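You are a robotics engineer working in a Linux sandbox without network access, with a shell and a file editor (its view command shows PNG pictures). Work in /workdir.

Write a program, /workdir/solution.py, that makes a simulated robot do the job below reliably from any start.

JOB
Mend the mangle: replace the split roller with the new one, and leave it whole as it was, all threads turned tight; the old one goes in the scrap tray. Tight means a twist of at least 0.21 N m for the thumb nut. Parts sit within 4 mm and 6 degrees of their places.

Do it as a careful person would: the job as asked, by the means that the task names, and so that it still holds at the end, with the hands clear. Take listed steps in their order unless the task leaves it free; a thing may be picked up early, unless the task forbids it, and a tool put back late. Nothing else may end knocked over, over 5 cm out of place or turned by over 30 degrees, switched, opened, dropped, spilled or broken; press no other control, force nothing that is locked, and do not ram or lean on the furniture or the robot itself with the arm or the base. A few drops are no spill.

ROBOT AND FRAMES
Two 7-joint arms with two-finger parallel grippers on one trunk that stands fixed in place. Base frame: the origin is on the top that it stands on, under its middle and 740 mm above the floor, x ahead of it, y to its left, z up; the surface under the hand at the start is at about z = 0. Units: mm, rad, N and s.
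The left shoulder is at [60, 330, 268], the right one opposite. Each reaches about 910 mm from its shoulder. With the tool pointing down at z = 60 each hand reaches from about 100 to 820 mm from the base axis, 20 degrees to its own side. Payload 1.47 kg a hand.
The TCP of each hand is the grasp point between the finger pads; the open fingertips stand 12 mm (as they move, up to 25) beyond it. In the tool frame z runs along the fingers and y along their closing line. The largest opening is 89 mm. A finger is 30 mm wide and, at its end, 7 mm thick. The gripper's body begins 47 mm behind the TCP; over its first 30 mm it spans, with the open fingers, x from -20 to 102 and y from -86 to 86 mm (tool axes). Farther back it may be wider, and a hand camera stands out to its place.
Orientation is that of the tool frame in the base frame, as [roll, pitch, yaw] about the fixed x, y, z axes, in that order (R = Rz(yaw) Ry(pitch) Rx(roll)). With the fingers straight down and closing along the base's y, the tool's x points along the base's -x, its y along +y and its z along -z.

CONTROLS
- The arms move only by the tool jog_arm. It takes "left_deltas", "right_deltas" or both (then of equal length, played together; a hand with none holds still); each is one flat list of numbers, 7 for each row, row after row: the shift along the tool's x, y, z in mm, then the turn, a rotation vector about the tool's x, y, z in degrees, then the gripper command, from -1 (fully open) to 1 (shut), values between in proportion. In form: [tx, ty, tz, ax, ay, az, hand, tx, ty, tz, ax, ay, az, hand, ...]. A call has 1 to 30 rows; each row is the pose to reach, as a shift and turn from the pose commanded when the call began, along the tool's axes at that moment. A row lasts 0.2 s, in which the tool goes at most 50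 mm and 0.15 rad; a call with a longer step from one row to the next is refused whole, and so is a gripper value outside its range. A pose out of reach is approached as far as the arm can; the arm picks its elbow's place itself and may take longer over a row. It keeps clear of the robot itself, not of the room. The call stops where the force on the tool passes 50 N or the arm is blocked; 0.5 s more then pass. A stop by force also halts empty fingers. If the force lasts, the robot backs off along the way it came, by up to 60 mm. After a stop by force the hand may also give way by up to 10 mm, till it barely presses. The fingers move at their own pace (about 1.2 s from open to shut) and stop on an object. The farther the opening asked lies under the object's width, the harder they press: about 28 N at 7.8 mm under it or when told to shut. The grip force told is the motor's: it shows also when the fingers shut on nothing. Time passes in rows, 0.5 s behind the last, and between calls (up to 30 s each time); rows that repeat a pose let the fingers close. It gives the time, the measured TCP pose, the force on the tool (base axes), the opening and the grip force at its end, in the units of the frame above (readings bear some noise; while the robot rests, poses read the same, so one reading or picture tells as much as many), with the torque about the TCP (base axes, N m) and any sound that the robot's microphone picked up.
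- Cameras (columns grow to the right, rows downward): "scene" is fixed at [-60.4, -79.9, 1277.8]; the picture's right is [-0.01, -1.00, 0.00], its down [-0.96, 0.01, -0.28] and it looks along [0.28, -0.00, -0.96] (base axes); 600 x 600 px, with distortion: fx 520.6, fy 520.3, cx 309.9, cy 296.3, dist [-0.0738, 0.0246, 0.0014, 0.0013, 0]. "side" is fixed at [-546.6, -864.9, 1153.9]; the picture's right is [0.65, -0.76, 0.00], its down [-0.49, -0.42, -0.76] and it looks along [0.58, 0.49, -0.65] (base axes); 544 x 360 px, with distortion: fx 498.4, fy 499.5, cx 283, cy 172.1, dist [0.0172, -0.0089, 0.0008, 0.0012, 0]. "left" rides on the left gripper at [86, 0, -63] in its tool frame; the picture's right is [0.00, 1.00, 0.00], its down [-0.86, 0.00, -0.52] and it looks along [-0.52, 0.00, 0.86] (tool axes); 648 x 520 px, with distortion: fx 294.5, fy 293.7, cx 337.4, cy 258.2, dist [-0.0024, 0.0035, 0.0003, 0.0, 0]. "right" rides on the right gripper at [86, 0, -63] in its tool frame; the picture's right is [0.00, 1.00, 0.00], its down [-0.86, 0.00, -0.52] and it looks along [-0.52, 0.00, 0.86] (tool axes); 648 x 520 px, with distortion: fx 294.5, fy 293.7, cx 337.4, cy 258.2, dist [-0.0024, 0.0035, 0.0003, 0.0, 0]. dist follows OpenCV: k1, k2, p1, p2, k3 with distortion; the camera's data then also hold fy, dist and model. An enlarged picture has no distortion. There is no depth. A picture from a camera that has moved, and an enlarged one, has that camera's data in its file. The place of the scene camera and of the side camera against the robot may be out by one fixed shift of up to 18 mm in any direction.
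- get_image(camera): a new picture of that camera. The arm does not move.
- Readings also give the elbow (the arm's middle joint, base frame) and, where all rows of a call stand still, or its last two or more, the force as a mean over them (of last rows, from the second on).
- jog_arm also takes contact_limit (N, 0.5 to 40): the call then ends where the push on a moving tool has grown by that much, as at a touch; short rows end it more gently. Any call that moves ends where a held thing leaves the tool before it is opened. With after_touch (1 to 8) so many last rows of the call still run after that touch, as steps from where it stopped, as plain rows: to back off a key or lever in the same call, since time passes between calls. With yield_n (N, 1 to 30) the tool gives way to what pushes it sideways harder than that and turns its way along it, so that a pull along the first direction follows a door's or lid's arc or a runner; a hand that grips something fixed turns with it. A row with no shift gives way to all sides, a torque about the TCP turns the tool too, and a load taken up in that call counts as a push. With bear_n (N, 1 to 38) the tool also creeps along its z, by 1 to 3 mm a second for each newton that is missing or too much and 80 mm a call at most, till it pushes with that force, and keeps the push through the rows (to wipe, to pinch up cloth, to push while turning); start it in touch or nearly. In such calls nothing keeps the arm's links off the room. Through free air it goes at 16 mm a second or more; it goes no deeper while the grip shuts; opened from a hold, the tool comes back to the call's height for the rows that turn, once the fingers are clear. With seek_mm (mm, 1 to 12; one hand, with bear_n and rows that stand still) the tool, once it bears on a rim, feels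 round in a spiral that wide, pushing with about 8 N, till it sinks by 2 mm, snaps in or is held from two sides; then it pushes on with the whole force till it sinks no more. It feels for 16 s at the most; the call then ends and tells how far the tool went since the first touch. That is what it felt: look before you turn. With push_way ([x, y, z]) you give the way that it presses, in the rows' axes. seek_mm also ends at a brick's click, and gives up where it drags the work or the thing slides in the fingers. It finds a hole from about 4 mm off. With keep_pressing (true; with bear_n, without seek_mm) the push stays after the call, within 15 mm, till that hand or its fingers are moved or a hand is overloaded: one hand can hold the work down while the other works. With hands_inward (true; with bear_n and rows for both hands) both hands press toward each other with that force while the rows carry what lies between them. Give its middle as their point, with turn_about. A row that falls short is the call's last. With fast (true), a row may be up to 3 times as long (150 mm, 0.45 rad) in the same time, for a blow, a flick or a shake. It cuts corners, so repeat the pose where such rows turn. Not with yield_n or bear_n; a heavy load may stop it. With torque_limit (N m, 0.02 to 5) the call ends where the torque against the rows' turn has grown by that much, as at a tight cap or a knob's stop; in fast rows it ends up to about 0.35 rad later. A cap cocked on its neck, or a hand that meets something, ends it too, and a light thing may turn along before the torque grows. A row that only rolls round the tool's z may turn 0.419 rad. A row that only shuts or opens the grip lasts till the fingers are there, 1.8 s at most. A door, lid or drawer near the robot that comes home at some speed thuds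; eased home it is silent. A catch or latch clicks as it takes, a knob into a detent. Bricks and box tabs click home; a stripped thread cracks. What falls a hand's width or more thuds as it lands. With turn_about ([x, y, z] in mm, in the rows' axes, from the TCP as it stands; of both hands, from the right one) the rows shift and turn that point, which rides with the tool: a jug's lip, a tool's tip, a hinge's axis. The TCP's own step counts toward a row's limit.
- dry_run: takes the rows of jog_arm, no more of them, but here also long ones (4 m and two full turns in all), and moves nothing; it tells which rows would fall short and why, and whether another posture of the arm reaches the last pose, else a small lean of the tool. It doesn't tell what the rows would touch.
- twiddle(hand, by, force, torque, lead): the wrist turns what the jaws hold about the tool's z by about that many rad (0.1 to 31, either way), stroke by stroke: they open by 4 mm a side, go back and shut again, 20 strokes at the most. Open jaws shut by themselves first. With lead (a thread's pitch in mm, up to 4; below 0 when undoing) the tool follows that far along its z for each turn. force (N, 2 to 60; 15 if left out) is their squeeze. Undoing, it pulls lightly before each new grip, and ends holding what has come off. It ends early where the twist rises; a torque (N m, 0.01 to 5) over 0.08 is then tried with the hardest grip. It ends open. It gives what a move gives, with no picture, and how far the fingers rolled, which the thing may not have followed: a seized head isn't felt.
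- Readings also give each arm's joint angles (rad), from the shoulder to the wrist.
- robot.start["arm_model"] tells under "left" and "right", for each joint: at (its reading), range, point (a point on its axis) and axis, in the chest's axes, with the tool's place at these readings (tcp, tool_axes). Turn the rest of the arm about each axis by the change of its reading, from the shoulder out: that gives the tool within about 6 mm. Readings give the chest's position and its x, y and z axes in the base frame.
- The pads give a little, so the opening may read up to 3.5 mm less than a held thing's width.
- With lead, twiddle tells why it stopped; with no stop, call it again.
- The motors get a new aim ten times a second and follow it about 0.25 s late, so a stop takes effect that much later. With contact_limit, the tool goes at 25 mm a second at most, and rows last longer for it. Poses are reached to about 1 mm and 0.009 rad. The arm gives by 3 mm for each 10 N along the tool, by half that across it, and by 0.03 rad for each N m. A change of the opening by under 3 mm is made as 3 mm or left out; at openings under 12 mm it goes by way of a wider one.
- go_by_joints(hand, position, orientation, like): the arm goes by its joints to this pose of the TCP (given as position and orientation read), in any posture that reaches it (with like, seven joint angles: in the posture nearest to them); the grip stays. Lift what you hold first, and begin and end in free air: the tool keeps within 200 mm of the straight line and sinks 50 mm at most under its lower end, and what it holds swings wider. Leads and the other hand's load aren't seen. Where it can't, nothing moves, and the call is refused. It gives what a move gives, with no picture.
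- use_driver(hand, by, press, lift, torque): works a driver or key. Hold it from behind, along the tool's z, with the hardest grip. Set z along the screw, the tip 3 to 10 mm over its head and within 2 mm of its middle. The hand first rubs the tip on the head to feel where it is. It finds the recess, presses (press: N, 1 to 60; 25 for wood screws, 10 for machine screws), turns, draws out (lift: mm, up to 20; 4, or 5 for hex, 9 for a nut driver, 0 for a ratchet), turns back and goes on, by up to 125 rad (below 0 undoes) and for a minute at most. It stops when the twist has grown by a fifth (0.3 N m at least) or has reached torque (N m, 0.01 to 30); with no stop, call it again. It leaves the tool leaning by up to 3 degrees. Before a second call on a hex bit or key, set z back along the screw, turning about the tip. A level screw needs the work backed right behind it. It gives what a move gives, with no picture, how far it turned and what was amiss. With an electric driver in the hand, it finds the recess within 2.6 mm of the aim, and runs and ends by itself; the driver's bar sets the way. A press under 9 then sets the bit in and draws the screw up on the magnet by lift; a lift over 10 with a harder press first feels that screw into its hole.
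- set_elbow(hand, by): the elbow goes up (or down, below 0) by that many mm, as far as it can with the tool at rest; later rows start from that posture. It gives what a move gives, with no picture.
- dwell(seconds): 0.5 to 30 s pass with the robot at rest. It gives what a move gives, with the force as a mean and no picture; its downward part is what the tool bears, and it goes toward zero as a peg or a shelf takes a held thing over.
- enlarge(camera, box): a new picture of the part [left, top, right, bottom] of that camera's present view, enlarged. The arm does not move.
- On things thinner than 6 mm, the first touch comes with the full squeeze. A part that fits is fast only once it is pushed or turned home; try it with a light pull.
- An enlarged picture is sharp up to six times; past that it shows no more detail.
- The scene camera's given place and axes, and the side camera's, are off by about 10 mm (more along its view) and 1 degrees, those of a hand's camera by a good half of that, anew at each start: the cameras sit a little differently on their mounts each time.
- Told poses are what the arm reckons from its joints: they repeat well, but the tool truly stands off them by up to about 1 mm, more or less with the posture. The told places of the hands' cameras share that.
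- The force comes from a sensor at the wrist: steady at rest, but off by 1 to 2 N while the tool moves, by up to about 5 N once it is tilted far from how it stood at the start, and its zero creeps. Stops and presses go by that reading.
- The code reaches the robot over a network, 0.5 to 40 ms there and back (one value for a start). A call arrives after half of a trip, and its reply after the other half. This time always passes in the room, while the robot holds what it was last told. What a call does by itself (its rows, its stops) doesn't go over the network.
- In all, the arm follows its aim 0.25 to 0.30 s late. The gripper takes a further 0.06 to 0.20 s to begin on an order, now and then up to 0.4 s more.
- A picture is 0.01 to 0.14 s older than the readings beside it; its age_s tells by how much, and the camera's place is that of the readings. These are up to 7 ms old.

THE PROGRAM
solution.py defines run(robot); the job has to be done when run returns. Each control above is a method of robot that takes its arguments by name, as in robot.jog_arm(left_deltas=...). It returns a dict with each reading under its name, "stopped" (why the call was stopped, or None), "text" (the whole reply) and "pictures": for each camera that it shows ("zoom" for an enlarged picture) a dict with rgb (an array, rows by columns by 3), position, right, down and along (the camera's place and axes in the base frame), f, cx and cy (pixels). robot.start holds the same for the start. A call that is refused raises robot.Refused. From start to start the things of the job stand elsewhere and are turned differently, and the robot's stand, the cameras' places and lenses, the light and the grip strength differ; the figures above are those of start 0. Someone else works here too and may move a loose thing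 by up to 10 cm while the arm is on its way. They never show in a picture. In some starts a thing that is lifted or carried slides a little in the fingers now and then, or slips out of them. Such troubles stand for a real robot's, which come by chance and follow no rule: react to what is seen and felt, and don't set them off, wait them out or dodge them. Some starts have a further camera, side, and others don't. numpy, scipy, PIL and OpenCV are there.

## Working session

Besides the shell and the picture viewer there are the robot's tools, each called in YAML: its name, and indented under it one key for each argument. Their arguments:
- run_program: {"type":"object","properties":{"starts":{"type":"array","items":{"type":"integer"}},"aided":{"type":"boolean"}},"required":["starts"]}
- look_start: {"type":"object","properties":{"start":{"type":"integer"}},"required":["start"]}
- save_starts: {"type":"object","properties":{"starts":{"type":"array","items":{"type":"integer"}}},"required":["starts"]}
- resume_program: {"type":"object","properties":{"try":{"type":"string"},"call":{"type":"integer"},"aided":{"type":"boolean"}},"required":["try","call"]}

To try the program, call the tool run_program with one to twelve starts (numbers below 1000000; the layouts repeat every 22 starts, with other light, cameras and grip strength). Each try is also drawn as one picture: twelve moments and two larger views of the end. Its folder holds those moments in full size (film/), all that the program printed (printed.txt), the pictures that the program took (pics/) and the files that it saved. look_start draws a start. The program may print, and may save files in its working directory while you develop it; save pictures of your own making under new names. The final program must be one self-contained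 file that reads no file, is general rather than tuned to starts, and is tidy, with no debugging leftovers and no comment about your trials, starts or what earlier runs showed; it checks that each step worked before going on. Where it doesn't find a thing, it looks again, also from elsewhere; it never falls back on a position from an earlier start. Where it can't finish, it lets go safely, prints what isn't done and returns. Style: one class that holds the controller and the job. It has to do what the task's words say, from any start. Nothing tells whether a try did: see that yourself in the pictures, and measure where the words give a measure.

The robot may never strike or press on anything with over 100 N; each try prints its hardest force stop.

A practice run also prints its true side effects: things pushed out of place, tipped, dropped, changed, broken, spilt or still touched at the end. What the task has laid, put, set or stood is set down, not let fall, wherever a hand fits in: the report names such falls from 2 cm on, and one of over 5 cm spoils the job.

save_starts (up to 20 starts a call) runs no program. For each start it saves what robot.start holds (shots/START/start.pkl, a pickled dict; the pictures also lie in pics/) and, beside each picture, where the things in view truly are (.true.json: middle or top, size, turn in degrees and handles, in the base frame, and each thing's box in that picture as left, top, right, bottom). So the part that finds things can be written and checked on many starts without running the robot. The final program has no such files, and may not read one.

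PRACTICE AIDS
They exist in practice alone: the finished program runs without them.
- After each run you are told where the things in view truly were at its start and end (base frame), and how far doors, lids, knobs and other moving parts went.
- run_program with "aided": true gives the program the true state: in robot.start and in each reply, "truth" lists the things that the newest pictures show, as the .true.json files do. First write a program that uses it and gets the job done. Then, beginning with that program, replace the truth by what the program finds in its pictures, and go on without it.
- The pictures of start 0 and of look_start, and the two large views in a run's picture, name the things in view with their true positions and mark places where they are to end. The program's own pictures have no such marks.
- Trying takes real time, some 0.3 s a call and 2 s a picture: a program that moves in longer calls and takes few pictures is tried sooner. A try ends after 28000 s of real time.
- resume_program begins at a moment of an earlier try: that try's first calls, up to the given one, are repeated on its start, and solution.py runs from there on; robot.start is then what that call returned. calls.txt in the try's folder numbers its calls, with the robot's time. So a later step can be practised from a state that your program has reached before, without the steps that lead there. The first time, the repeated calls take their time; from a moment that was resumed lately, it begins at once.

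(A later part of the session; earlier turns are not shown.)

```bash
cd /workdir && sed -n 1,480p src/60_mender.py
```

```text
# ------------------------------------------------------------------------------------------------ job

class Mender:
    """Controller and job. A step that fails raises RuntimeError; the part is then taken up afresh."""

    def __init__(self, robot):
        def thing(name, kind, seat=None, seated=False):
            return Record(name=name, kind=kind, form=kind.form, pose=None, seat=seat, seated=seated, handled=False,
                          turns=0.0, lost=False, glimpses=[], width=None, origin=None, hand=None, gripped=None, held=None)

        self.robot, self.reply = robot, robot.start
        chest = shift(*self.reply["chest position"])
        chest[:3, :3] = Rotation.from_matrix(np.array(self.reply["chest axes"]).T).as_matrix()
        self.arms = {hand: arm_of(self.reply["arm_model"][hand], chest) for hand in HANDS}
        self.mast = np.array([ball for capsule in MAST_CAPSULES for ball in balls_along(*capsule)])
        self.openings = {hand: min(self.reply[hand + "_width"], 89.0) for hand in HANDS}
        self.waiting_poses = {hand: hanging(arm.shoulder[0] + 190, arm.shoulder[1] - 250 * arm.mirror, 450, -100 * DEG * arm.mirror)
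                              for hand, arm in self.arms.items()}
        self.aims = {hand: self.tool(hand) for hand in HANDS}
        self.waiting = set()

        self.frame, self.tray = thing("mangle", FRAME), thing("scrap tray", TRAY)
        self.rest, self.leaflet = thing("roller rest", REST), thing("leaflet", LEAFLET)
        self.stack = [thing(name, kind, seat, True) for name, kind, seat in STACK]
        self.old, self.new = thing("split roller", ROLLER, ROLLER_SEAT, True), thing("new roller", ROLLER, ROLLER_SEAT)
        self.old.form = roller_shape("wood")
        self.things = [self.frame, self.tray, self.rest, self.leaflet, *self.stack, self.old, self.new]

        # A Kalman filter keeps how each camera sits on its mount and where the mangle stands.
        self.mounts = {hand: inverse(self.tool(hand)) @ camera_of(self.reply["pictures"][hand]) for hand in HANDS}
        self.doubt = np.diag(np.square(([5] * 3 + [0.01] * 3) * 2 + [30, 30, 0.5, 0.001, 0.001, 0.1]))
        self.grid = grid_of(np.arange(-200, 1100, 6), np.arange(-900, 900, 6))
        self.bare = np.zeros(self.grid.shape[:2], bool)
        self.shunned, self.last_view = [], None

    # ------------------------------------------------------------------------------------ readings

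    def tool(self, hand):
        pose = shift(*self.reply[hand + "_position"])
        pose[:3, :3] = Rotation.from_euler("xyz", self.reply[hand + "_orientation"]).as_matrix()
        return pose

    def angles(self, hand):
        return np.array(self.reply[hand + "_joint angles"])

    def force(self, hand):
        return np.array(self.reply.get(hand + "_mean force", self.reply[hand + "_force"]))

    def fell_short(self):
        return "out of reach" in self.reply["text"]

    def load(self, hand):
        return next((thing for thing in self.things if thing.hand == hand), None)

    def check_load(self, hand):
        """A held part goes with its hand, unless the fingers have closed past it."""
        part = self.load(hand)
        if part and not part.seated:
            part.pose = self.tool(hand) @ part.held
            if self.reply[hand + "_width"] < part.kind.width - 6:
                part.hand, part.lost = None, True
                part.pose = upright(*part.pose[:2, 3], 0, heading(part.pose)) @ part.kind.rests[0]
                raise RuntimeError(f"the {part.name} has slipped out of the fingers")

    # -------------------------------------------------------------------------------------- moving

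    @staticmethod
    def deltas(hand, rows):
        """Rows of shift, turn and opening, as the robot takes them."""
        rows = np.array(rows, float)
        return {hand + "_deltas": np.c_[rows[:, :3], rows[:, 3:6] / DEG, 1 - rows[:, 6] / 44.5].ravel().tolist()}

    def rows_to(self, hand, poses):
        back, rows = inverse(self.aims[hand]), []
        for pose in poses:
            six = six_of(back @ pose)
            if rows and np.linalg.norm(six[3:] - rows[-1][3:6]) > math.pi:
                six[3:] *= 1 - 2 * math.pi / np.linalg.norm(six[3:])
            rows.append([*six, self.openings[hand]])
        return rows

    def jog(self, hand, rows, **limit):
        """Drive rows; tells whether the limit on force or torque ended them. Rows count from the pose last commanded,
        round which the readings scatter, so that pose is reckoned from the rows and only drawn towards the readings."""
        self.waiting.discard(hand)
        self.openings[hand] = rows[-1][6]
        self.reply = self.robot.jog_arm(**self.deltas(hand, rows), **limit)
        reckoned, tool = self.aims[hand] @ pose_of(rows[-1][:6]), self.tool(hand)
        distance, angle = gap(reckoned, tool)
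        lost = self.reply["stopped"] or self.fell_short() or distance > 4 or angle > 0.03
        self.aims[hand] = tool if lost else between(reckoned, tool, min(0.7, 0.25 + np.linalg.norm(rows[-1][:3]) / 500), 0.2)
        self.check_load(hand)
        if self.reply["stopped"] and not limit:
            raise RuntimeError(f"the {hand} arm was stopped: {self.reply['stopped']}")
        return bool(self.reply["stopped"])

    def drive(self, hand, poses, **limit):
        for first in range(0, len(poses), 30):
            if self.jog(hand, self.rows_to(hand, poses[first:first + 30]), **limit):
                return True
            distance, angle = gap(self.tool(hand), poses[first:first + 30][-1])
            if distance > 9 or angle > 0.1:
                raise RuntimeError(f"the {hand} arm fell short of its way")
        return False

    def in_reach(self, hand, rows):
        return "fall short" not in self.robot.dry_run(**self.deltas(hand, rows))["text"]

    def move(self, hand, *goals, step=45.0, **limit):
        """Drive straight from pose to pose."""
        return self.drive(hand, [pose for a, b in zip((self.aims[hand], *goals), goals) for pose in straight(a, b, step)], **limit)

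    def rise(self, hand, by, **how):
        return self.move(hand, raised(self.aims[hand], by), **how)

    def grip(self, hand, opening):
        self.jog(hand, [[0, 0, 0, 0, 0, 0, opening]])

    def give_way(self, hand, free):
        """Follow the push of a gripped part that is held fast, along the closing line, till none is left."""
        for _ in range(3):
            push = (self.force(hand) - free) @ self.tool(hand)[:3, 1]
            if abs(push) < 2.5:
                return
            self.jog(hand, [[0, np.clip(0.2 * push, -3, 3), 0, 0, 0, 0, 0]] * 2)

    def lower(self, hand, goal, beyond, limit):
        """Feel straight down to a little beyond the goal, slowly at both ends. Gives the height over the goal at
        which something was touched, or None."""
        height = self.aims[hand][2, 3] - goal[2, 3]
        heights = [height]
        while heights[-1] > -beyond:
            heights.append(max(-beyond, heights[-1] - (1.5 if heights[-1] > height - 6 or heights[-1] < 6 else 3.5)))
        stopped = self.drive(hand, [raised(goal, by) for by in heights[1:]], contact_limit=limit)
        height = self.tool(hand)[2, 3] - goal[2, 3]
        return height if stopped or height > 2 - beyond else None

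    # ------------------------------------------------------------------------------------ planning

    def fixed_balls(self, hand, planned=False):
        """The mast and the other arm, as it stands or as it will wait."""
        other = HANDS[1 - HANDS.index(hand)]
        angles = self.angles(other)
        if planned and other not in self.waiting:
            angles = postures(self.arms[other], [self.waiting_poses[other]], 0)[0][0]
        balls = arm_balls(self.arms[other], angles, hand_balls(self.openings[other]))
        return np.r_[balls.centres, self.mast[:, :3]], np.r_[balls.radii + 12, self.mast[:, 3]]

    def clearance(self, hand, angles, opening, ignore=None, laden=False, planned=False):
        """For rows of joint angles: the room round the hand and its load, and that round the arm and to the robot."""
        part = self.load(hand)
        load = moved(part.held, part.kind.outposts) if laden and part else np.zeros((0, 3))
        balls = arm_balls(self.arms[hand], angles, np.r_[hand_balls(opening), np.c_[load, np.full(len(load), 5)]])
        room = balls.centres[..., 2] - balls.radii
        for thing in self.things:
            if thing.pose is not None and thing.hand is None and thing is not ignore:
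                room = np.minimum(room, room_to_boxes(balls.centres, balls.radii, thing.kind.boxes, thing.pose))
        moving, outer, inner = balls.links > 0, balls.links > 4, balls.links < 2
        to_others = room_to_balls(balls.centres[..., moving, :], balls.radii[moving], *self.fixed_balls(hand, planned))
        balls.radii[len(balls.radii) - len(load):] += 20  # the robot keeps itself clear of its links, but not its load
        to_itself = room_to_balls(balls.centres[..., outer, :], balls.radii[outer], balls.centres[..., inner, :], balls.radii[inner])
        to_things = room[..., moving & (balls.links < 6)].min(-1) - 5
        return room[..., balls.links == 6].min(-1), np.minimum(to_things, np.minimum(to_others, to_itself))

    def handiness(self, hand, chains, opening, ignore=None):
        """What it costs a hand to take up all poses of each chain; endless where it can't."""
        arm, chains = self.arms[hand], np.array(chains)
        costs = np.full(len(chains), np.inf)
        for swivel in SWIVELS:
            wanting = np.flatnonzero(costs > 1.5)
            if len(wanting):
                angles, reached = postures(arm, chains[wanting].reshape(-1, 4, 4), swivel)
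                reached = reached.reshape(len(wanting), -1).all(1)
                wanting, angles = wanting[reached], angles.reshape(len(wanting), -1, 7)[reached]
            if len(wanting):
                at_hand, at_arm = self.clearance(hand, angles, opening, ignore, planned=True)
                cost = (awkwardness(arm, angles) + crowding(at_hand - 0.5, 2) + crowding(at_arm, 25)).max(1)
                costs[wanting] = np.minimum(costs[wanting], cost)
        return costs

    def path_costs(self, hand, starts, paths, legs, ignore):
        """What it costs to drive each path and then the legs, of which the first has to lead through free air."""
        arm, part = self.arms[hand], self.load(hand)
        opening = part.kind.width if part else self.openings[hand]
        angles, reached = follow(arm, starts, paths)
        costs = np.where(reached.all(1), [path_time(path, bool(part)) for path in paths], np.inf)
        going = np.flatnonzero(reached.all(1))
        if len(going):
            at_hand, at_arm = self.clearance(hand, angles[going], opening, laden=True)
            now_hand, now_arm = self.clearance(hand, self.angles(hand)[None], opening, laden=True)
            costs[going] += (1 + 2 * bool(part)) * crowding(at_hand.min(1) - min(6, now_hand[0] - 3), 10 if part else 20)
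            costs[going] += crowding(at_arm.min(1) - min(0, now_arm[0] - 3), 25)
            costs[going] += awkwardness(arm, angles[going]).max(1) / 2 + awkwardness(arm, angles[going, -1])
        going = np.flatnonzero(np.isfinite(costs))
        if len(going) and len(legs):
            later, reached = follow(arm, angles[going, -1], [sum(legs, [])] * len(going))
            at_hand, at_arm = self.clearance(hand, later, opening, ignore, laden=True)
            cost = crowding(at_hand[:, :len(legs[0])].min(1) - 6, 8) + crowding(at_arm.min(1), 25)
            costs[going] += np.where(reached.all(1), cost + awkwardness(arm, later).max(1), np.inf)
        return costs

    def way_to(self, hand, goal, legs=(), ignore=None):
        """The cheapest path to a pose that the robot, too, finds in reach, with its cost; endless if there is none."""
        paths = routes(self.arms[hand], self.aims[hand], goal)
        costs = self.path_costs(hand, self.angles(hand), paths, legs, ignore)
        for index in np.argsort(costs)[:np.isfinite(costs).sum()]:
            path = paths[index]
            if self.in_reach(hand, self.rows_to(hand, path[::-1 - len(path) // 24][::-1] + [leg[-1] for leg in legs])):
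                return path, costs[index]
        return [], np.inf

    def go(self, hand, goal, then=(), ignore=None):
        """Take a hand to a pose, in a posture from which it can go on through the poses then. Tells if there is a way."""
        if goal is not self.waiting_poses[hand]:
            self.step_aside(HANDS[1 - HANDS.index(hand)])
        legs = [straight(a, b, 30) for a, b in zip([goal, *then], then)]
        path, cost = self.way_to(hand, goal, legs, ignore)
        if cost > path_time(path, bool(self.load(hand))) + 3 and self.change_posture(hand, goal, legs, ignore, cost):
            path, cost = self.way_to(hand, goal, legs, ignore)
        if path:
            self.drive(hand, [*path, goal])
        return bool(path)

    def change_posture(self, hand, goal, legs, ignore, to_beat):
        """Go by the joints, high over the table, to a posture from which a goal costs less. Tells if that was done."""
        arm, part = self.arms[hand], self.load(hand)

        def over(pose):
            offset = pose[:2, 3] - arm.shoulder[:2]
            offset *= np.clip(np.linalg.norm(offset), 220, 520) / np.linalg.norm(offset)
            return shift(*arm.shoulder[:2] + offset, max(440 if part else 370, pose[2, 3])) @ shift(*-pose[:3, 3]) @ pose

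        likes = np.array([postures(arm, [over(goal)], swivel)[0][0] for swivel in SWIVELS])
        costs = np.min([self.path_costs(hand, likes, [[over(goal), *down]] * len(likes), legs, ignore)
                        for down in sorted(routes(arm, over(goal), goal), key=len)[:4]], axis=0) + (30 if part else 4)
        up = self.way_to(hand, over(self.aims[hand]))[0] if costs.min() < to_beat else []
        if not up:
            return False
        swings = np.linspace(follow(arm, self.angles(hand), [up])[0][0, -1], likes, 16)
        at_hand, at_arm = self.clearance(hand, swings, self.openings[hand], laden=True)
        costs += crowding(at_hand.min(0) - 20, 30) + crowding(at_arm.min(0), 25) + path_time(up, bool(part))
        if not costs.min() < to_beat:
            return False
        self.drive(hand, up)
        try:
            self.reply = self.robot.go_by_joints(
                hand=hand, position=over(goal)[:3, 3].tolist(), like=likes[costs.argmin()].tolist(),
                orientation=Rotation.from_matrix(goal[:3, :3]).as_euler("xyz").tolist())
        except self.robot.Refused as refusal:
            print(f"The {hand} arm keeps its posture: {refusal}")
        self.aims[hand] = self.tool(hand)
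        self.check_load(hand)
        return True

    def step_aside(self, hand):
        """Take a hand out to its own side, clear of the other one's work."""
        if hand not in self.waiting:
            if not self.go(hand, self.waiting_poses[hand]):
                raise RuntimeError(f"the {hand} arm finds no way aside")
            self.waiting.add(hand)

    def start_cost(self, hand, goal):
        """About the seconds that a hand needs to get to a pose, with those for the other one to step aside."""
        others_busy = any(other not in self.waiting for other in HANDS if other != hand)
        shunned = sum(30 for who, pose in self.shunned if who == hand and gap(pose, goal)[0] < 40 and gap(pose, goal)[1] < 0.2)
        return travel_time(self.tool(hand), goal) + 4 * others_busy + shunned

    # ------------------------------------------------------------------------------------- looking

    def view(self, hand, reply):
        """The hand camera's picture in a reply, with what of the robot may be in it."""
        view = view_of(reply["pictures"][hand])
        view.hand, view.tool, view.colours = hand, self.tool(hand), colour_masks(view)
        view.pose = view.tool @ self.mounts[hand]
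        view.covers = [(finger_shape(np.clip(self.reply[hand + "_width"], 0, 89)), self.tool(hand))]
        own, (centres, radii) = arm_balls(self.arms[hand], self.angles(hand), np.zeros((0, 4))), self.fixed_balls(hand)
        view.balls = Record(centres=np.r_[own.centres[own.links < 4], centres], radii=np.r_[own.radii[own.links < 4], radii])
        self.last_view = view
        return view

    def look(self, hand):
        return self.view(hand, self.robot.get_image(camera=hand))

    def look_at(self, target, hands, earlier=(), height=370):
        """A view of a point from a handy place, from another side than the earlier views; None if there is none."""
        choices = []
        for hand in hands:
            poses = [viewpoint(target, yaw, height) for yaw in np.arange(12) * 30 * DEG]
            for pose, cost in zip(poses, self.handiness(hand, [[pose] for pose in poses], self.openings[hand])):
                alike = sum(max(0.0, pose[:3, 1] @ view.pose[:3, 0] + 0.3) for view in earlier)
                choices.append((cost + self.start_cost(hand, pose) + 8 * alike + 30 * bool(self.load(hand)), hand, pose))
        for cost, hand, pose in sorted(choices, key=lambda choice: choice[0])[:4]:
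            if np.isfinite(cost) and self.go(hand, pose):
                return self.look(hand)
        return None

    def shapes_but(self, thing):
        """The shape that is fitted for a thing, and the other things as (shape, pose)."""
        own = [part for part in self.things if thing is self.frame and part.seated and (part.kind is BAR or not part.handled)]
        others = [(other.kind.form, other.pose) for other in self.things
                  if other.pose is not None and other is not thing and not any(other is part for part in own)]
        return joined([(thing.form, np.eye(4)), *((part.kind.form, part.seat) for part in own)]), others

    def put_mangle(self, pose):
        self.frame.pose = pose
        for part in self.things:
            if part.seated:
                part.pose = raised(pose @ part.seat, thread_height(part.turns))

    def find(self, thing, views, radius=None):
        """Look for a thing in views, all over the table or within a radius of its last place. Tells if it was found.
        A brass part that is made out only by its colour keeps the views of that as its glimpses."""
        kind, others = thing.kind, self.shapes_but(thing)[1]
        views, thing.glimpses = [*thing.glimpses, *views], []
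        covering = [other for other in self.things if other.pose is not None and other is not thing]
        if kind.brass:
            covering = [other for other in covering if other.kind.brass or other is self.leaflet]
        masks = [unhidden(view, [(other.form, other.pose) for other in covering if not (other is self.tray or other is self.rest
                                 or other.seated and thing is self.frame)]) for view in views]
        best, vague = Record(merit=0.0), Record(merit=0.0)
        for number, poses in enumerate(self.guesses(thing, views, masks, radius)):
            for fit in (fit for guess in poses for fit in self.fits(thing, guess, views)):
                if kind.brass:
                    shares = brass_share(views, masks, moved(fit.pose, 0.85 * kind.outposts + 0.15 * kind.middle), others)
                    shares = shares[~np.isnan(shares)]
                    brass = shares.sum() / max(1, len(shares))
                    if len(shares) > 1 and brass > 0.8 and brass + fit.merit > vague.merit:
                        vague = Record(merit=brass + fit.merit, pose=fit.pose)
                    fit.merit *= min(1.0, 0.3 + brass)
                if fit.merit > best.merit + 0.03:
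                    best = fit
            if number >= bool(radius) and best.merit > 0.8:
                break
        if best.merit < (0.55 if is_long(kind) and kind is not LEAFLET else 0.62):
            if not vague.merit:
                return False
            best, thing.glimpses = vague, views[-4:]
        pose = best.pose
        if kind is ROLLER:
            pose = pose @ turn(x=-math.atan2(pose[2, 1], pose[2, 2]))
        if kind.repeat == math.pi and tilt(pose) < 0.5 and thing.pose is not None and pose[:3, 0] @ thing.pose[:3, 0] < 0:
            pose = pose @ turn(z=math.pi)
        thing.pose, thing.lost = upright(*pose[:2, 3], 0, heading(pose)) if thing.seat is None else pose, False
        if thing is self.frame:
            self.doubt[[12, 13, 17], [12, 13, 17]] += np.square([8, 8, 0.03])
            self.put_mangle(thing.pose)
        return True

    def guesses(self, thing, views, masks, radius):
        """Lists of poses that a thing may have, the likelier ones first: where it was, lying on the table, and for
        a part also leaning on something or lying on top of it."""
        kind, (form, others) = thing.kind, self.shapes_but(thing)
        if radius:
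            yield [thing.pose]
            steps = np.arange(-radius, radius + 1, 6 if is_long(kind) else 3)
            grid = grid_of(thing.pose[0, 3] + steps, thing.pose[1, 3] + steps)
            allowed = np.ones(grid.shape[:2], bool)
        else:
            grid, allowed = self.grid, self.table(views)
        lying = []
        for rest in kind.rests:
            lying.append([pose for _, pose in likely_poses(views, masks, kind, form, raised(rest, 8 * (kind is ROLLER)), grid, allowed)])
            yield lying[-1]
        if kind.brass:
            for spot in brass_spots(views, masks, others):
                chosen = [index for index, view in enumerate(views) if not hidden(view.pose[:3, 3], spot[None], others)[0]]
                yield brass_poses([views[index] for index in chosen], [masks[index] for index in chosen], kind, spot)
        elif thing.seat is not None and thing.handled:
            yield [raised(pose, 10) for poses in lying for pose in poses]
            over = [upright(*pose[:2, 3], 0, heading(pose)) for pose in (thing.pose, self.frame.pose)]
            yield [dropped(kind, pose @ rest, others) for pose in over for rest in kind.rests]

    def fits(self, thing, guess, views):
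        """Fit a thing to the two views that show a guessed pose best: to both at once, but to one after the other for
        the mangle, on which the cameras are yet to be calibrated."""
        kind, (form, others) = thing.kind, self.shapes_but(thing)
        rough, fine = spreads_of(kind, guess)

        def worth(view):
            return len(visible_edges(view, form, guess, others).index) / np.linalg.norm(view.pose[:3, 3] - guess[:3, 3])

        def fitted(chosen, pose, spread):
            pivot = upright(*moved(pose, kind.middle * (thing.seat is not None)), heading(pose))
            return fit_pose(chosen, form, pose, spread, pivot, others)

        ranked = sorted(views, key=worth)[-2:]
        for chosen in [[view] for view in ranked[::-1]] if kind is FRAME else [ranked]:
            fit = fitted(chosen, guess, fine)
            if rough:
                fit = max(fit, fitted(chosen, fitted(chosen, guess, rough).pose, fine), key=lambda fit: fit.share)
            if kind is BLOCK and tilt(guess) < 2 and fit.share > 0.5 and is_at_rest(kind, guess) and abs(guess[2, 0]) < 0.1:
                flipped = fitted(chosen, fit.pose @ turn(z=math.pi), fine)
                fit = flipped if outdoes(flipped, fit) else fit
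            fit.merit = fit.share * min(1.0, fit.count / 60)
            if thing.handled and (thing.lost or gap(fit.pose, thing.pose)[0] > 20):
                points = moved(fit.pose, form.points)
                if max(intrusion(points, others), -points[:, 2].min()) > 4:
                    fit.merit *= 0.72
                if kind is SPRING and points[:, 2].max() < 60:
                    fit.merit *= 0.6 + 0.4 * share_beside_table(chosen, form, fit.pose, others)
            if thing.seat is not None and kind is not ROLLER and not is_at_rest(kind, guess):
                fit.merit *= 0.9
            yield fit

    def table(self, views):
        """The cells of the grid within the outline of the table, as far as it has been seen."""
        bare = self.bare | self.bare_in(views)
        outline = np.zeros(bare.shape, np.uint8)
        if bare.any():
            cv2.fillConvexPoly(outline, cv2.convexHull(cv2.findNonZero(bare.astype(np.uint8))), 1)
        return outline > 0

    def bare_in(self, views):
        hits = colour_counts(views, [unhidden(view, ()) for view in views], "table", self.grid)[1]
        return cv2.morphologyEx((hits > 0).astype(np.uint8), cv2.MORPH_OPEN, np.ones((7, 7))) > 0

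    def seek(self, thing, views):
        """Find a thing in the views, or else from other sides of its last place and from all over the table."""
        if views and self.find(thing, views):
            return
        views = list(views)
        for _ in range(0 if thing.pose is None else 3):
            view = self.look_at(thing.pose[:3, 3] * (1, 1, 0), HANDS, views, 340)
            views += [view] * (view is not None)
            if view and self.find(thing, views, 260):
                return
        for target in ((420, 0), (330, -380), (330, 380), (150, 0), (750, 0), (100, -560), (100, 560)):
            view = self.look_at((*target, 0), HANDS, views[-1:], 430)
            views += [view] * (view is not None)
            if view and self.find(thing, views):
                return
        raise RuntimeError(f"the {thing.name} isn't to be seen")

    def measure_mangle(self, view):
        """Correct the mangle's pose and the mount of a view's camera by the view. Tells whether it shows the mangle."""
        first = 6 * HANDS.index(view.hand)
        for searched in (False, True):
            if searched and not self.find(self.frame, [view], 160):
                return False
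            pivot = self.frame.pose @ shift(z=180)
            lever, slopes = adjoint(inverse(pivot) @ view.pose), np.zeros((6, 18))
            slopes[:, first:first + 6], slopes[:, 12:] = -lever, np.eye(6)
            noise = lever @ np.diag(np.square([0.35] * 3 + [0.0012] * 3)) @ lever.T
            spread = np.sqrt(np.diag(slopes @ self.doubt @ slopes.T + noise)) + [2.5, 2.5, 0.5, 0.002, 0.002, 0.006]
            form, others = self.shapes_but(self.frame)
            fit = fit_pose([view], form, self.frame.pose, spread, pivot, others)
            if fit.share > (0.5 if searched else 0.62) and fit.count > 50:
                break
        else:
            return False
        miss = six_of(inverse(pivot) @ fit.pose @ shift(z=180))
        noise += np.linalg.inv(0.1 * fit.information + np.diag((3 * spread) ** -2.0))
        self.doubt[[12, 13, 17], [12, 13, 17]] += np.square([0.1, 0.1, 0.0005])
        if miss @ np.linalg.solve(slopes @ self.doubt @ slopes.T + noise, miss) > 30:
            self.doubt[[12, 13, 17], [12, 13, 17]] += np.square([8, 8, 0.03])
        gain = self.doubt @ slopes.T @ np.linalg.inv(slopes @ self.doubt @ slopes.T + noise)
        change = gain @ miss
        self.doubt -= gain @ slopes @ self.doubt
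        for hand, six in zip(HANDS, (change[:6], change[6:12])):
            self.mounts[hand] = self.mounts[hand] @ pose_of(six)
        self.put_mangle(pivot @ pose_of(change[12:]) @ shift(z=-180))
        view.pose = view.tool @ self.mounts[view.hand]
        return True

    def measure(self, thing, view):
        """Measure a thing that isn't held in a view. Tells whether the view shows it; if not, it is sought."""
        whole = self.frame if thing.seated else thing
        if self.measure_mangle(view) if whole is self.frame else self.find(thing, [view], 150):
            return True
        self.seek(whole, [])
        return False

    def measure_load(self, part, view):
        """Find how a part lies in the fingers now: about as it was gripped, unless it has clearly slid."""
        tool, others, best = self.tool(part.hand), self.shapes_but(part)[1], None
        for spread in ([1.5, 0.6, 0.6, 0.006, 0.004, 0.006], [6, 0.6, 6, 0.008, 0.2, 0.006], [14, 0.6, 8, 0.008, 0.08, 0.006]):
            fit = fit_pose([view], part.form, tool @ part.gripped, spread, tool @ shift(z=part.kind.depth), others)
            if best is None or fit.share > best.share + 0.08 and fit.hits.sum() > best.hits.sum():
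                best, slid = fit, best is not None
        part.lost = best.share < 0.5
```

```bash
cd /workdir && sed -n 481,960p src/60_mender.py
```

```text
        if not part.lost:
            part.pose, part.held = best.pose, inverse(tool) @ best.pose
            part.gripped = part.held if slid else part.gripped

    def survey(self):
        """Find the things, calibrate both hand cameras on the mangle and map the bare table."""
        views = [self.view(hand, self.robot.start) for hand in HANDS]
        for hand in sorted(HANDS, key=lambda hand: -abs(self.tool(hand)[1, 3])):
            self.step_aside(hand)
        views += [self.look(hand) for hand in HANDS]
        self.seek(self.frame, views)
        for hand in HANDS[::-1] if self.frame.pose[1, 3] > 0 else HANDS:
            tried, good = [], 0
            while good < 3:
                view = self.look_at(moved(self.frame.pose, (0, 0, 150)), [hand], tried) if len(tried) < 7 else None
                if view is None:
                    raise RuntimeError(f"the {hand} camera can't be calibrated on the mangle")
                tried.append(view)
                good += self.measure_mangle(view)
            views += tried
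        for view in views:
            view.pose = view.tool @ self.mounts[view.hand]
        self.bare = self.bare_in(views)
        try:
            self.seek(self.leaflet, views)
        except RuntimeError as snag:
            print(f"Going on: {snag}.")
        self.seek(self.tray, views)
        self.seek(self.new, views)
        self.rest.pose = upright(*self.new.pose[:2, 3], 0, heading(self.new.pose))
        self.find(self.rest, views, 200)

    # ------------------------------------------------------------------------------ taking and putting

    def free_places(self, part, hand, rest):
        """Poses in which a part can rest on the table with room round it, with their costs."""
        free = self.bare.astype(np.uint8)
        origin = self.grid[0, 0, :2]
        for thing in self.things:
            if thing.pose is not None and thing is not part and not thing.seated:
                corners = moved(thing.pose, list(itertools.product(*np.c_[thing.kind.boxes[:, 0].min(0), thing.kind.boxes[:, 1].max(0)])))
                outline = cv2.convexHull(np.rint((corners[:, :2] - origin) / 6).astype(np.int32))
                cv2.fillConvexPoly(free, outline, 0)
                cv2.polylines(free, [outline], True, 0, 13 if corners[:, 2].max() > 100 else 1)
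        room = cv2.distanceTransform(free, cv2.DIST_L2, 5) * 6
        spots = self.grid[::4, ::4][room[::4, ::4] > 25]
        spine = np.linspace(-120, 120, 7) if is_long(part.kind) else np.zeros(1)
        reach = np.linalg.norm(spots[:, :2] - self.arms[hand].shoulder[:2], axis=1)
        far = np.linalg.norm(spots[:, :2] - moved(self.frame.pose, part.seat[:3, 3])[:2], axis=1)
        base = far / 110 + (np.maximum(reach - 540, 0) + np.maximum(260 - reach, 0) + np.maximum(160 - spots[:, 0], 0)) / 15
        places = []
        for yaw in heading(self.frame.pose) + np.arange(12) * 30 * DEG:
            cells = np.rint((spots[:, None, :2] + np.outer(spine, (math.cos(yaw), math.sin(yaw))) - origin) / 6).astype(int)
            cells = np.clip(cells, 0, np.array(room.shape[::-1]) - 1)
            costs = base + 4 * crowding(room[cells[..., 1], cells[..., 0]].min(1) - 12 - part.kind.boxes[:, 1, 1].max(), 60)
            for _ in range(4):
                if len(costs) and np.isfinite(costs.min()):
                    spot = spots[costs.argmin()]
                    places.append((upright(*spot[:2], 0, yaw) @ rest, costs.min()))
                    costs = np.where(np.linalg.norm(spots - spot, axis=1) < 90, np.inf, costs)
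        return places

    def endings(self, part, place, hand, grip, start):
        """Where a hand can put a part that it holds with a grip, as (cost, part's pose, height to hover at), best first."""
        kind, rest = part.kind, best_rest(part.kind, grip)
        if place is None:
            ends = self.free_places(part, hand, rest)
            if part.hand and part.origin is not None:
                ends.append((part.origin, 60.0))
        else:
            seat = place.pose @ (part.seat if place is self.frame else TRAY_SEAT)
            ends = [(pose, 0.0) for pose in same_seats(kind, seat)]
        if not ends:
            return []
        hover = 60 if place is None else 130 if place is self.tray else hover_height(kind) - part.seat[2, 3]
        chains = [[raised(pose @ grip, by) for by in (4 * (place is None), 25, hover)] for pose, _ in ends]
        if place is None and tilt(rest) > 0.1:
            next_grip = righting_grips(kind, rest)[0][0]
            chains = [[backed(pose @ next_grip, 10), *chain] for chain, (pose, _) in zip(chains, ends)]
        costs = self.handiness(hand, chains, kind.width + 12, part)
        hovers = np.array([start, *(chain[-1] for chain in chains)])
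        rolls = postures(self.arms[hand], hovers, 0)[0][:, 6]
        costs += np.maximum(np.linalg.norm(hovers[:, :3, 3] - start[:3, 3], axis=1) / 90, np.abs(rolls - rolls[0]) / 0.28)[1:]
        found = [(cost + extra, pose, hover) for cost, (pose, extra) in zip(costs, ends) if np.isfinite(cost)]
        return sorted(found, key=lambda ending: ending[0])

    def turning_cost(self, part, hand):
        """About the seconds that a hand loses in changing its grip while it turns a nut."""
        grip = grips_of(NUT, False)[0][0]
        chains = [[pose @ grip] for pose in same_seats(NUT, self.frame.pose @ part.seat)]
        return 150 / (np.isfinite(self.handiness(hand, chains, NUT.width + 10, part)).sum() + 0.1)

    def takings(self, part, place):
        """The ways to take a part, best first. Those that aren't direct can only bring it to the table."""
        kind, toppled, found = part.kind, len(part.kind.rests) > 1 and tilt(part.pose) > 0.5, []
        lift = hover_height(kind) - part.seat[2, 3] if part.seated else 60
        for tilted, hand in itertools.product((False,) if toppled else (False, True), HANDS):
            if hand == HANDS[0] and any(taking.direct and taking.cost < 55 for taking in found):
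                break
            grips = righting_grips(kind, part.pose) if toppled else grips_of(kind, tilted)
            poses = [(part.pose, 0)] if toppled else same_poses(kind, part.pose, tilted)
            options = [(index, pose @ grip, cost + extra) for index, (grip, cost) in enumerate(grips) for pose, extra in poses]
            chains = [[backed(tool, 80), backed(tool, 25), tool, raised(tool, lift)] for _, tool, _ in options]
            costs = self.handiness(hand, chains, kind.width + 12, part) + [cost for _, _, cost in options]
            if kind is NUT and not toppled and (part.seated or place is self.frame):
                costs += self.turning_cost(part, hand)
            onward = {}
            for number in np.argsort(costs)[:min(16, np.isfinite(costs).sum())]:
                (index, tool, _), chain = options[number], chains[number]
                if index not in onward:
                    ends = [] if toppled and (kind is not SPRING or tilt(part.pose) > 2.5) else self.endings(part, place, hand, grips[index][0], chain[-1])
                    onward[index] = (ends or self.endings(part, None, hand, grips[index][0], chain[-1]), bool(ends))
                ends, direct = onward[index]
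                if ends:
                    found.append(Record(cost=costs[number] + self.start_cost(hand, chain[0]) + ends[0][0] + 55 * (not direct), hand=hand,
                                        grip=inverse(part.pose) @ tool, held=inverse(grips[index][0]), chain=chain, lift=lift, direct=direct))
        return sorted(found, key=lambda taking: taking.cost)

    def approach(self, part, place):
        """Bring a hand over a part and look at it. Gives the way to take it, and the tool's pose for that."""
        for _ in range(4):
            for taking in self.takings(part, place)[:6]:
                hand, chain = taking.hand, taking.chain
                self.openings[hand] = part.kind.width + 12
                peeks = [chain[0] @ shift(x=60 - part.kind.along)] * (is_long(part.kind) and not part.seated)
                if any(self.go(hand, start, chain, part) for start in (*peeks, chain[0])):
                    break
                self.shunned.append((hand, chain[0]))
            else:
                self.seek(self.frame if part.seated else part, [])
                continue
            planned = part.pose
            if self.measure(part, self.look(hand)) and is_near(part.kind, planned, part.pose, 15, 0.2):
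                tool = aligned(part.kind, part.pose, planned) @ taking.grip
                if self.in_reach(hand, self.rows_to(hand, [backed(tool, 30), tool, raised(tool, taking.lift)])):
                    return taking, tool
                self.shunned.append((hand, chain[0]))
        raise RuntimeError(f"no hand gets to the {part.name}")

    def has_stayed(self, part, view):
        """Whether a view shows a loose part where it was seen last."""
        before, others = part.pose, self.shapes_but(part)[1]
        if fit_pose([view], part.form, before, [1.5, 1.5, 1, 0.01, 0.01, 0.02], others=others).share > 0.65:
            return True
        return self.find(part, [view], 150) and is_near(part.kind, before, part.pose, 5, 0.12)

    def take(self, part, place):
        """Grip a part and lift it clear. Tells whether it can go to the place with that grip."""
        taking, tool = self.approach(part, place)
        hand, kind = taking.hand, part.kind
        over = backed(tool, kind.depth + 14 + kind.boxes[:, 1, 2].max() - kind.pinch)
        self.move(hand, backed(tool, 70), over)
        if self.move(hand, tool, step=5, contact_limit=5) and gap(self.tool(hand), tool)[0] > 2.5:
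            raise RuntimeError(f"the fingers met something on their way to the {part.name}")
        if not part.seated and not self.has_stayed(part, self.look(hand)):
            raise RuntimeError(f"the {part.name} isn't between the fingers")
        free = self.force(hand)
        self.grip(hand, 0)
        if not -4.5 < self.reply[hand + "_width"] - kind.width < 2.5:
            raise RuntimeError(f"the fingers missed the {part.name}")
        part.hand, part.gripped, part.held = hand, taking.held, taking.held
        part.handled, part.origin = True, None if part.seated else part.pose
        if part.seated:
            self.give_way(hand, free)
            if kind is NUT:
                self.unscrew(part)
            self.draw_out(part)
        else:
            self.rise(hand, taking.lift, step=20)
        return taking.direct

    def draw_out(self, part):
        """Lift a part out of the mangle, gently while it is guided."""
        hand, kind = part.hand, part.kind
        part.seated = False
        self.check_load(hand)
        for _ in range(4):
            if not self.rise(hand, max(1, kind.entry + 5 - part.pose[2, 3]), step=5, contact_limit=kind.weight + 8):
                self.rise(hand, hover_height(kind) - part.pose[2, 3], step=25)
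                return
            self.move(hand, shift(*np.clip(0.17 * self.force(hand)[:2], -1.5, 1.5), -1) @ self.aims[hand])
        part.seated = True
        raise RuntimeError(f"the {part.name} sticks in the mangle")

    def peeks(self, part, hover, place):
        """Poses at or beside a hover pose from which the camera sees a place past a held part, best first."""
        def cost(tool):
            view = Record(**vars(self.last_view))
            view.pose = tool @ self.mounts[part.hand]
            view.covers = [(finger_shape(part.kind.width), tool), (part.kind.form, tool @ part.held)]
            count = len(visible_edges(view, place.kind.form, place.pose).index)
            return travel_time(self.tool(part.hand), tool) + 2 * travel_time(tool, hover) + max(0, 250 - count) / 10

        offsets = [(0, 0, 0)] * (not is_long(part.kind)) + list(itertools.product((-85, 35, 155), (-170, -75, 75, 170), (0, 60)))
        return sorted((shift(*moved(turn(z=heading(hover)), offset)) @ hover for offset in offsets), key=cost)[:8]

    def carry(self, part, place):
        """Bring a held part near its place and look at both. Gives the part's pose there, as the picture shows it."""
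        hand = part.hand
        for _ in range(4):
            grip = inverse(part.held)
            for _, end, hover in self.endings(part, place, hand, grip, self.tool(hand))[:8]:
                chain = [raised(end @ grip, hover), end @ grip]
                if any(self.go(hand, start, chain, part) for start in (self.peeks(part, chain[0], place) if place else chain[:1])):
                    break
            else:
                raise RuntimeError(f"the {hand} hand finds no way with the {part.name}")
            view = self.look(hand)
            self.measure_load(part, view)
            if place is not None:
                if part.lost:
                    raise RuntimeError(f"the {part.name} doesn't lie in the fingers as it should")
                planned = place.pose
                if not (self.measure(place, view) and is_near(place.kind, planned, place.pose, 15, 0.1)):
                    continue
                end = place.pose @ inverse(planned) @ end
            if gap(grip, inverse(part.held))[1] < 0.1:
                return end, hover
        raise RuntimeError(f"the {part.name} can't be aimed at its place")

    def let_go(self, part, by=12):
        """Open the fingers and draw them back."""
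        hand, part.hand = part.hand, None
        self.grip(hand, part.kind.width + by)
        self.move(hand, backed(self.aims[hand], 12), backed(self.aims[hand], 80), step=35)

    def set_down(self, part, place):
        """Set a held part down on the table or in the tray."""
        hand = part.hand
        end, hover = self.carry(part, place)
        goal = end @ inverse(part.held)
        doubt = 25 * part.lost
        self.move(hand, raised(goal, hover), raised(goal, (36 if place else 12) + doubt), step=30)
        height = self.lower(hand, goal, 6, 3)
        if height is None or height > 3.5 + doubt:
            self.move(hand, raised(goal, hover), step=25)
            self.bare &= np.linalg.norm(self.grid - end[:3, 3] * (1, 1, 0), axis=2) > (0 if place else 40)
            raise RuntimeError(f"the {part.name} found no even ground")
        tipping = abs(goal[2, 1]) > 0.6
        self.let_go(part, 4 if tipping else 12)
        part.pose, part.lost = end, part.lost or tipping
        if place is self.tray:
            view = self.look(hand)
            if self.measure(part, view) and (np.abs(moved(inverse(place.pose), part.pose[:3, 3])) > (22, 34, 34)).any():
                raise RuntimeError(f"the {part.name} doesn't lie in the tray")

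    def refit(self, part):
        """Put a held part into its seat in the mangle, and look whether it sits. Where it catches, try beside."""
        hand, kind = part.hand, part.kind
        for attempt, (x, y) in enumerate(((0, 0), (0, 0), (1, 0), (-1, 0), (0, 1), (0, -1), (0, 0), (1.5, 1), (-1.5, -1))):
            if attempt % 5 == 1 or attempt == 0:
                end = self.carry(part, self.frame)[0]
            else:
                self.measure_load(part, self.look(hand))
            if self.feel_in(part, end @ shift(x * kind.play, y * kind.play) @ inverse(part.held)):
                break
            self.draw_out(part)
        else:
            raise RuntimeError(f"the {part.name} won't go into its seat")
        part.seated = True
        if kind is NUT:
            self.screw_on(part)
        self.let_go(part)
        self.put_mangle(self.frame.pose)
        self.check_seat(part, self.look(hand))

    def feel_in(self, part, goal):
        """Lower a part into its seat, or a nut onto the start of its thread. Where it rubs or catches on the way, it
        goes on from a little beside. Tells whether it got there."""
        hand, kind = part.hand, part.kind
        entry = kind.entry - part.seat[2, 3]
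        self.move(hand, raised(goal, hover_height(kind) - part.seat[2, 3]))
        self.move(hand, raised(goal, entry + 3), step=15)
        goal, free = raised(goal, thread_height(part.turns)), self.force(hand)
        nudges = [BLOCK_LEAN, shift(x=0.6)] * (kind is BLOCK) + [shift(x=0.6), shift(x=-0.6), shift(y=0.6), shift(y=-0.6)]
        before, height = np.inf, self.lower(hand, goal, 3.5, 4)
        while height is not None and height > 2 and kind is not NUT:
            tool, aside = self.tool(hand), np.clip(0.2 * (self.force(hand) - free)[:2], -0.7, 0.7)
            goal = upright(*tool[:2, 3] + aside, goal[2, 3], heading(tool @ inverse(goal))) @ shift(*-goal[:3, 3]) @ goal
            if height > before - 2:
                if height > entry - 5 or not nudges:
                    break
                goal = goal @ part.held @ nudges.pop(0) @ inverse(part.held)
            self.move(hand, raised(goal, height + 1))
            before, height = height, self.lower(hand, goal, 4.5, 8)
        if kind is NUT and height is not None and height > 2:
            self.jog(hand, [[0] * 7], bear_n=6, seek_mm=3)
            height = self.tool(hand)[2, 3] - goal[2, 3]
        return height is not None and height < 2

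    def sits(self, part, view):
        """Whether a view shows a part in its seat, and not over or beside it."""
        seat, others = raised(self.frame.pose @ part.seat, thread_height(part.turns)), self.shapes_but(part)[1]
        close = fit_pose([view], part.kind.form, seat, SEAT_SPREAD, seat, others)
        loose = fit_pose([view], part.kind.form, seat, [3, 3, 4, 0.03, 0.03, 0.03], seat, others)
        found = raised(loose.pose, max(0.0, seat[2, 3] - loose.pose[2, 3]))
        return close.share > 0.5 and (is_near(part.kind, seat, found, 3.6, 5 * DEG) or loose.share < close.share + 0.1)

    def check_seat(self, part, view):
        if self.measure(part, view) and not self.sits(part, view):
            raise RuntimeError(f"the {part.name} doesn't sit in its place")

    # ---------------------------------------------------------------------------------------- nuts

    def swing(self, part):
        """The span over which the hand that holds a nut can roll: its heading in the middle, and the roll to each side."""
        hand, arm, limits = part.hand, self.arms[part.hand], []
        for way in (-1, 1):
            rolls = way * 0.2 * np.arange(1, 30)
            angles, reached = follow(arm, self.angles(hand), [[self.tool(hand) @ turn(z=roll) for roll in rolls]])
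            at_hand, at_arm = self.clearance(hand, angles, NUT.width + 10, part)
            count, spare = int(np.cumprod(reached & (at_hand > 0) & (at_arm > 0)).sum()), 0
            while count and not self.in_reach(hand, [[0, 0, 0, 0, 0, roll, NUT.width + 10] for roll in rolls[:count]]):
                count, spare = count - 1, 1
            limits.append(way * 0.2 * max(0, count - spare))
        low, high = np.array(limits) * 5.78 / max(5.78, limits[1] - limits[0])
        return Record(middle=heading(self.tool(hand)) - (low + high) / 2, half=(high - low) / 2)

    def rolled(self, part, span):
        return wrapped(span.middle - heading(self.tool(part.hand)))

    def stroke(self, part, span, angle, pace=0.417, **limit):
        """Turn a nut along its thread by an angle, or by the whole span if that is less. Where the span ends too soon, the
        hand first lets go and rolls back. Tells whether the limit ended the stroke."""
        def shares(roll, step):
            return np.linspace(0, 1, math.ceil(abs(roll) / step) + 1)

        if span.half < 0.35:
            raise RuntimeError(f"the {part.hand} hand has no room to turn the {part.name}")
        now, forth = self.rolled(part, span), np.clip(angle, -2 * span.half, 2 * span.half)
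        back = np.clip(now + forth, -span.half, span.half) - forth - now
        back *= abs(back) > 0.03
        sink = thread_height(part.turns) - thread_height(part.turns - forth / (2 * math.pi))
        rows = [[0, 0, 0, 0, 0, back * share, NUT.width + 10] for share in shares(back, 0.417)] if back else []
        rows += [[0, 0, sink * share, 0, 0, back + forth * share, 0] for share in shares(forth, pace)]
        stopped = self.jog(part.hand, rows, **limit)
        if self.fell_short():
            span.half = min(span.half, abs(self.rolled(part, span))) - 0.2
        if self.reply[part.hand + "_width"] < NUT.width + 4:
            part.turns -= (self.rolled(part, span) - now - back) / (2 * math.pi)
        return stopped

    def unscrew(self, part):
        """Turn a gripped nut off its thread, till it follows a light pull."""
        hand, span = part.hand, self.swing(part)
        for _ in range(math.ceil(36 / max(span.half, 0.3))):
            self.stroke(part, span, -2 * math.pi * max(0.4, THREAD_TURNS + 0.2 - part.turns))
            if part.turns > THREAD_TURNS:
                height = self.tool(hand)[2, 3]
                stopped = self.jog(hand, [[0, 0, -by, 0, 0, 0, 0] for by in range(5)], contact_limit=5)
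                if not stopped and self.tool(hand)[2, 3] > height + 2:
                    return
                self.jog(hand, [[0, 0, self.tool(hand)[2, 3] - height + 1, 0, 0, 0, 0]])
        raise RuntimeError(f"the {part.name} won't come off its thread")

    def screw_on(self, part):
        """Turn a nut that stands on the start of its thread down, slowly near its seat, and tighten it."""
        span, part.turns = self.swing(part), THREAD_TURNS
        angle, pace = span.half - self.rolled(part, span), 0.417
        for _ in range(10 + math.ceil(36 / max(span.half, 0.3))):
            if self.stroke(part, span, angle, pace, torque_limit=0.1) and self.tighten(part, span):
                if part.turns > 2:
                    raise RuntimeError(f"the {part.name} jams on its thread")
                part.turns = 0.0
                return
            angle, pace = (2 * math.pi * (part.turns - 0.15), 0.417) if part.turns > 0.25 else (1.8, 0.1)
        raise RuntimeError(f"the {part.name} turns without coming tight")

    def tighten(self, part, span):
        """Roll back for a fresh grip on a nut, and turn it on in small steps. Tells whether it held against the twist
        in two of them."""
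        hand, now = part.hand, self.rolled(part, span)
        back = np.clip(span.half - 1.1, -span.half, now) - now
        self.jog(hand, [[0, 0, 0, 0, 0, back * share / 3, NUT.width + 10] for share in range(4)])
        slack, twists = self.reply[hand + "_ft_torque"][2], [0.0, 0.0]
        self.grip(hand, 0)
        for _ in range(int(min(1.1, 2 * span.half) / 0.05)):
            self.jog(hand, [[0, 0, 0, 0, 0, 0.05, 0]])
            twists = sorted([*twists, self.reply[hand + "_ft_torque"][2] - slack])[-2:]
            if twists[0] > WANTED_TWIST:
                break
        return twists[0] > TIGHT_TWIST + 0.04

    # ----------------------------------------------------------------------------------------- job

    def back_off(self, part):
        """After a step that failed: leave a seated part where it is, and lift a hand that is among the things."""
        if part.hand and part.seated:
            self.let_go(part)
        for hand in HANDS:
            if self.aims[hand][2, 3] < 330:
                if not self.load(hand):
                    self.grip(hand, max(self.openings[hand], part.kind.width + 12))
                lifts = [(raised if self.load(hand) else backed)(self.aims[hand], by) for by in (25, 50, 75)]
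                if self.in_reach(hand, self.rows_to(hand, lifts)):
                    self.drive(hand, lifts)

    def recover(self, part):
        """Find a part that has slipped: back in the mangle, if it slipped over its seat, or else on the table."""
        seat = self.frame.pose @ part.seat
        view = self.look_at(seat[:3, 3], HANDS, height=340) if math.dist(part.pose[:2, 3], seat[:2, 3]) < 20 else None
        if view and self.measure_mangle(view):
            flipped = fit_pose([view], part.form, self.frame.pose @ part.seat @ SPRING_FLIP, SEAT_SPREAD, others=self.shapes_but(part)[1])
            if part.kind is SPRING and flipped.share > 0.75:
                part.pose, part.lost = flipped.pose, False
            elif self.sits(part, view):
                part.seated, part.lost = True, False
                self.put_mangle(self.frame.pose)
        if part.lost:
            self.seek(part, [])

    def lies_free(self, part):
        """Whether a part lies where it is in the way of no other thing."""
        points = moved(part.pose, part.form.corners)
        return all(room_to_boxes(points, np.zeros(len(points)), thing.kind.boxes, thing.pose).min() > 25
                   for thing in self.things if thing is not part and thing.pose is not None)

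    def bring(self, part, place):
        """Bring a part into the mangle, into the tray or, with no place, onto the table. A grip with which that fails
        twice is given up: the part is set down on the table and taken afresh."""
        failed, chances = False, 0
        for _ in range(10):
            try:
                if failed:
                    failed = False
                    self.back_off(part)
                if part.lost and not part.hand:
                    self.recover(part)
                    if place is None and self.lies_free(part):
                        return
                if not part.hand:
                    chances = 2 * self.take(part, place)
                goal, chances = place if chances > 0 else None, chances - 1
                if goal is self.frame:
                    self.refit(part)
                else:
                    self.set_down(part, goal)
                if goal is place:
                    return
            except RuntimeError as snag:
                print(f"Trying again: {snag}.")
                failed = True
        raise RuntimeError(f"the {part.name} couldn't be brought to its place")

    def mend(self):
        steps = [(part, None, "take off the " + part.name) for part in self.stack]
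        steps += [(self.old, self.tray, "scrap the split roller"), (self.new, self.frame, "put in the new roller")]
        steps += [(part, self.frame, "put back the " + part.name) for part in self.stack[::-1]]
        try:
            self.survey()
            while steps:
                self.bring(*steps[0][:2])
                print(f"Done: {steps.pop(0)[2]}.")
        except (RuntimeError, self.robot.Refused) as snag:
            print(f"Stopped: {snag}. Not done: {', '.join(step[2] for step in steps)}.")
        self.finish()

    def finish(self):
        """Leave nothing in the hands, and take them clear of the work."""
        for part in self.things:
            try:
                if part.hand:
                    self.back_off(part)
                if part.hand:
                    self.bring(part, None)
            except (RuntimeError, self.robot.Refused) as snag:
                print(f"The {part.name} couldn't be set down: {snag}.")
        for hand in HANDS:
            try:
                self.step_aside(hand)
            except (RuntimeError, self.robot.Refused) as snag:
                print(f"The {hand} hand isn't aside: {snag}.")


def run(robot):
    Mender(robot).mend()
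```

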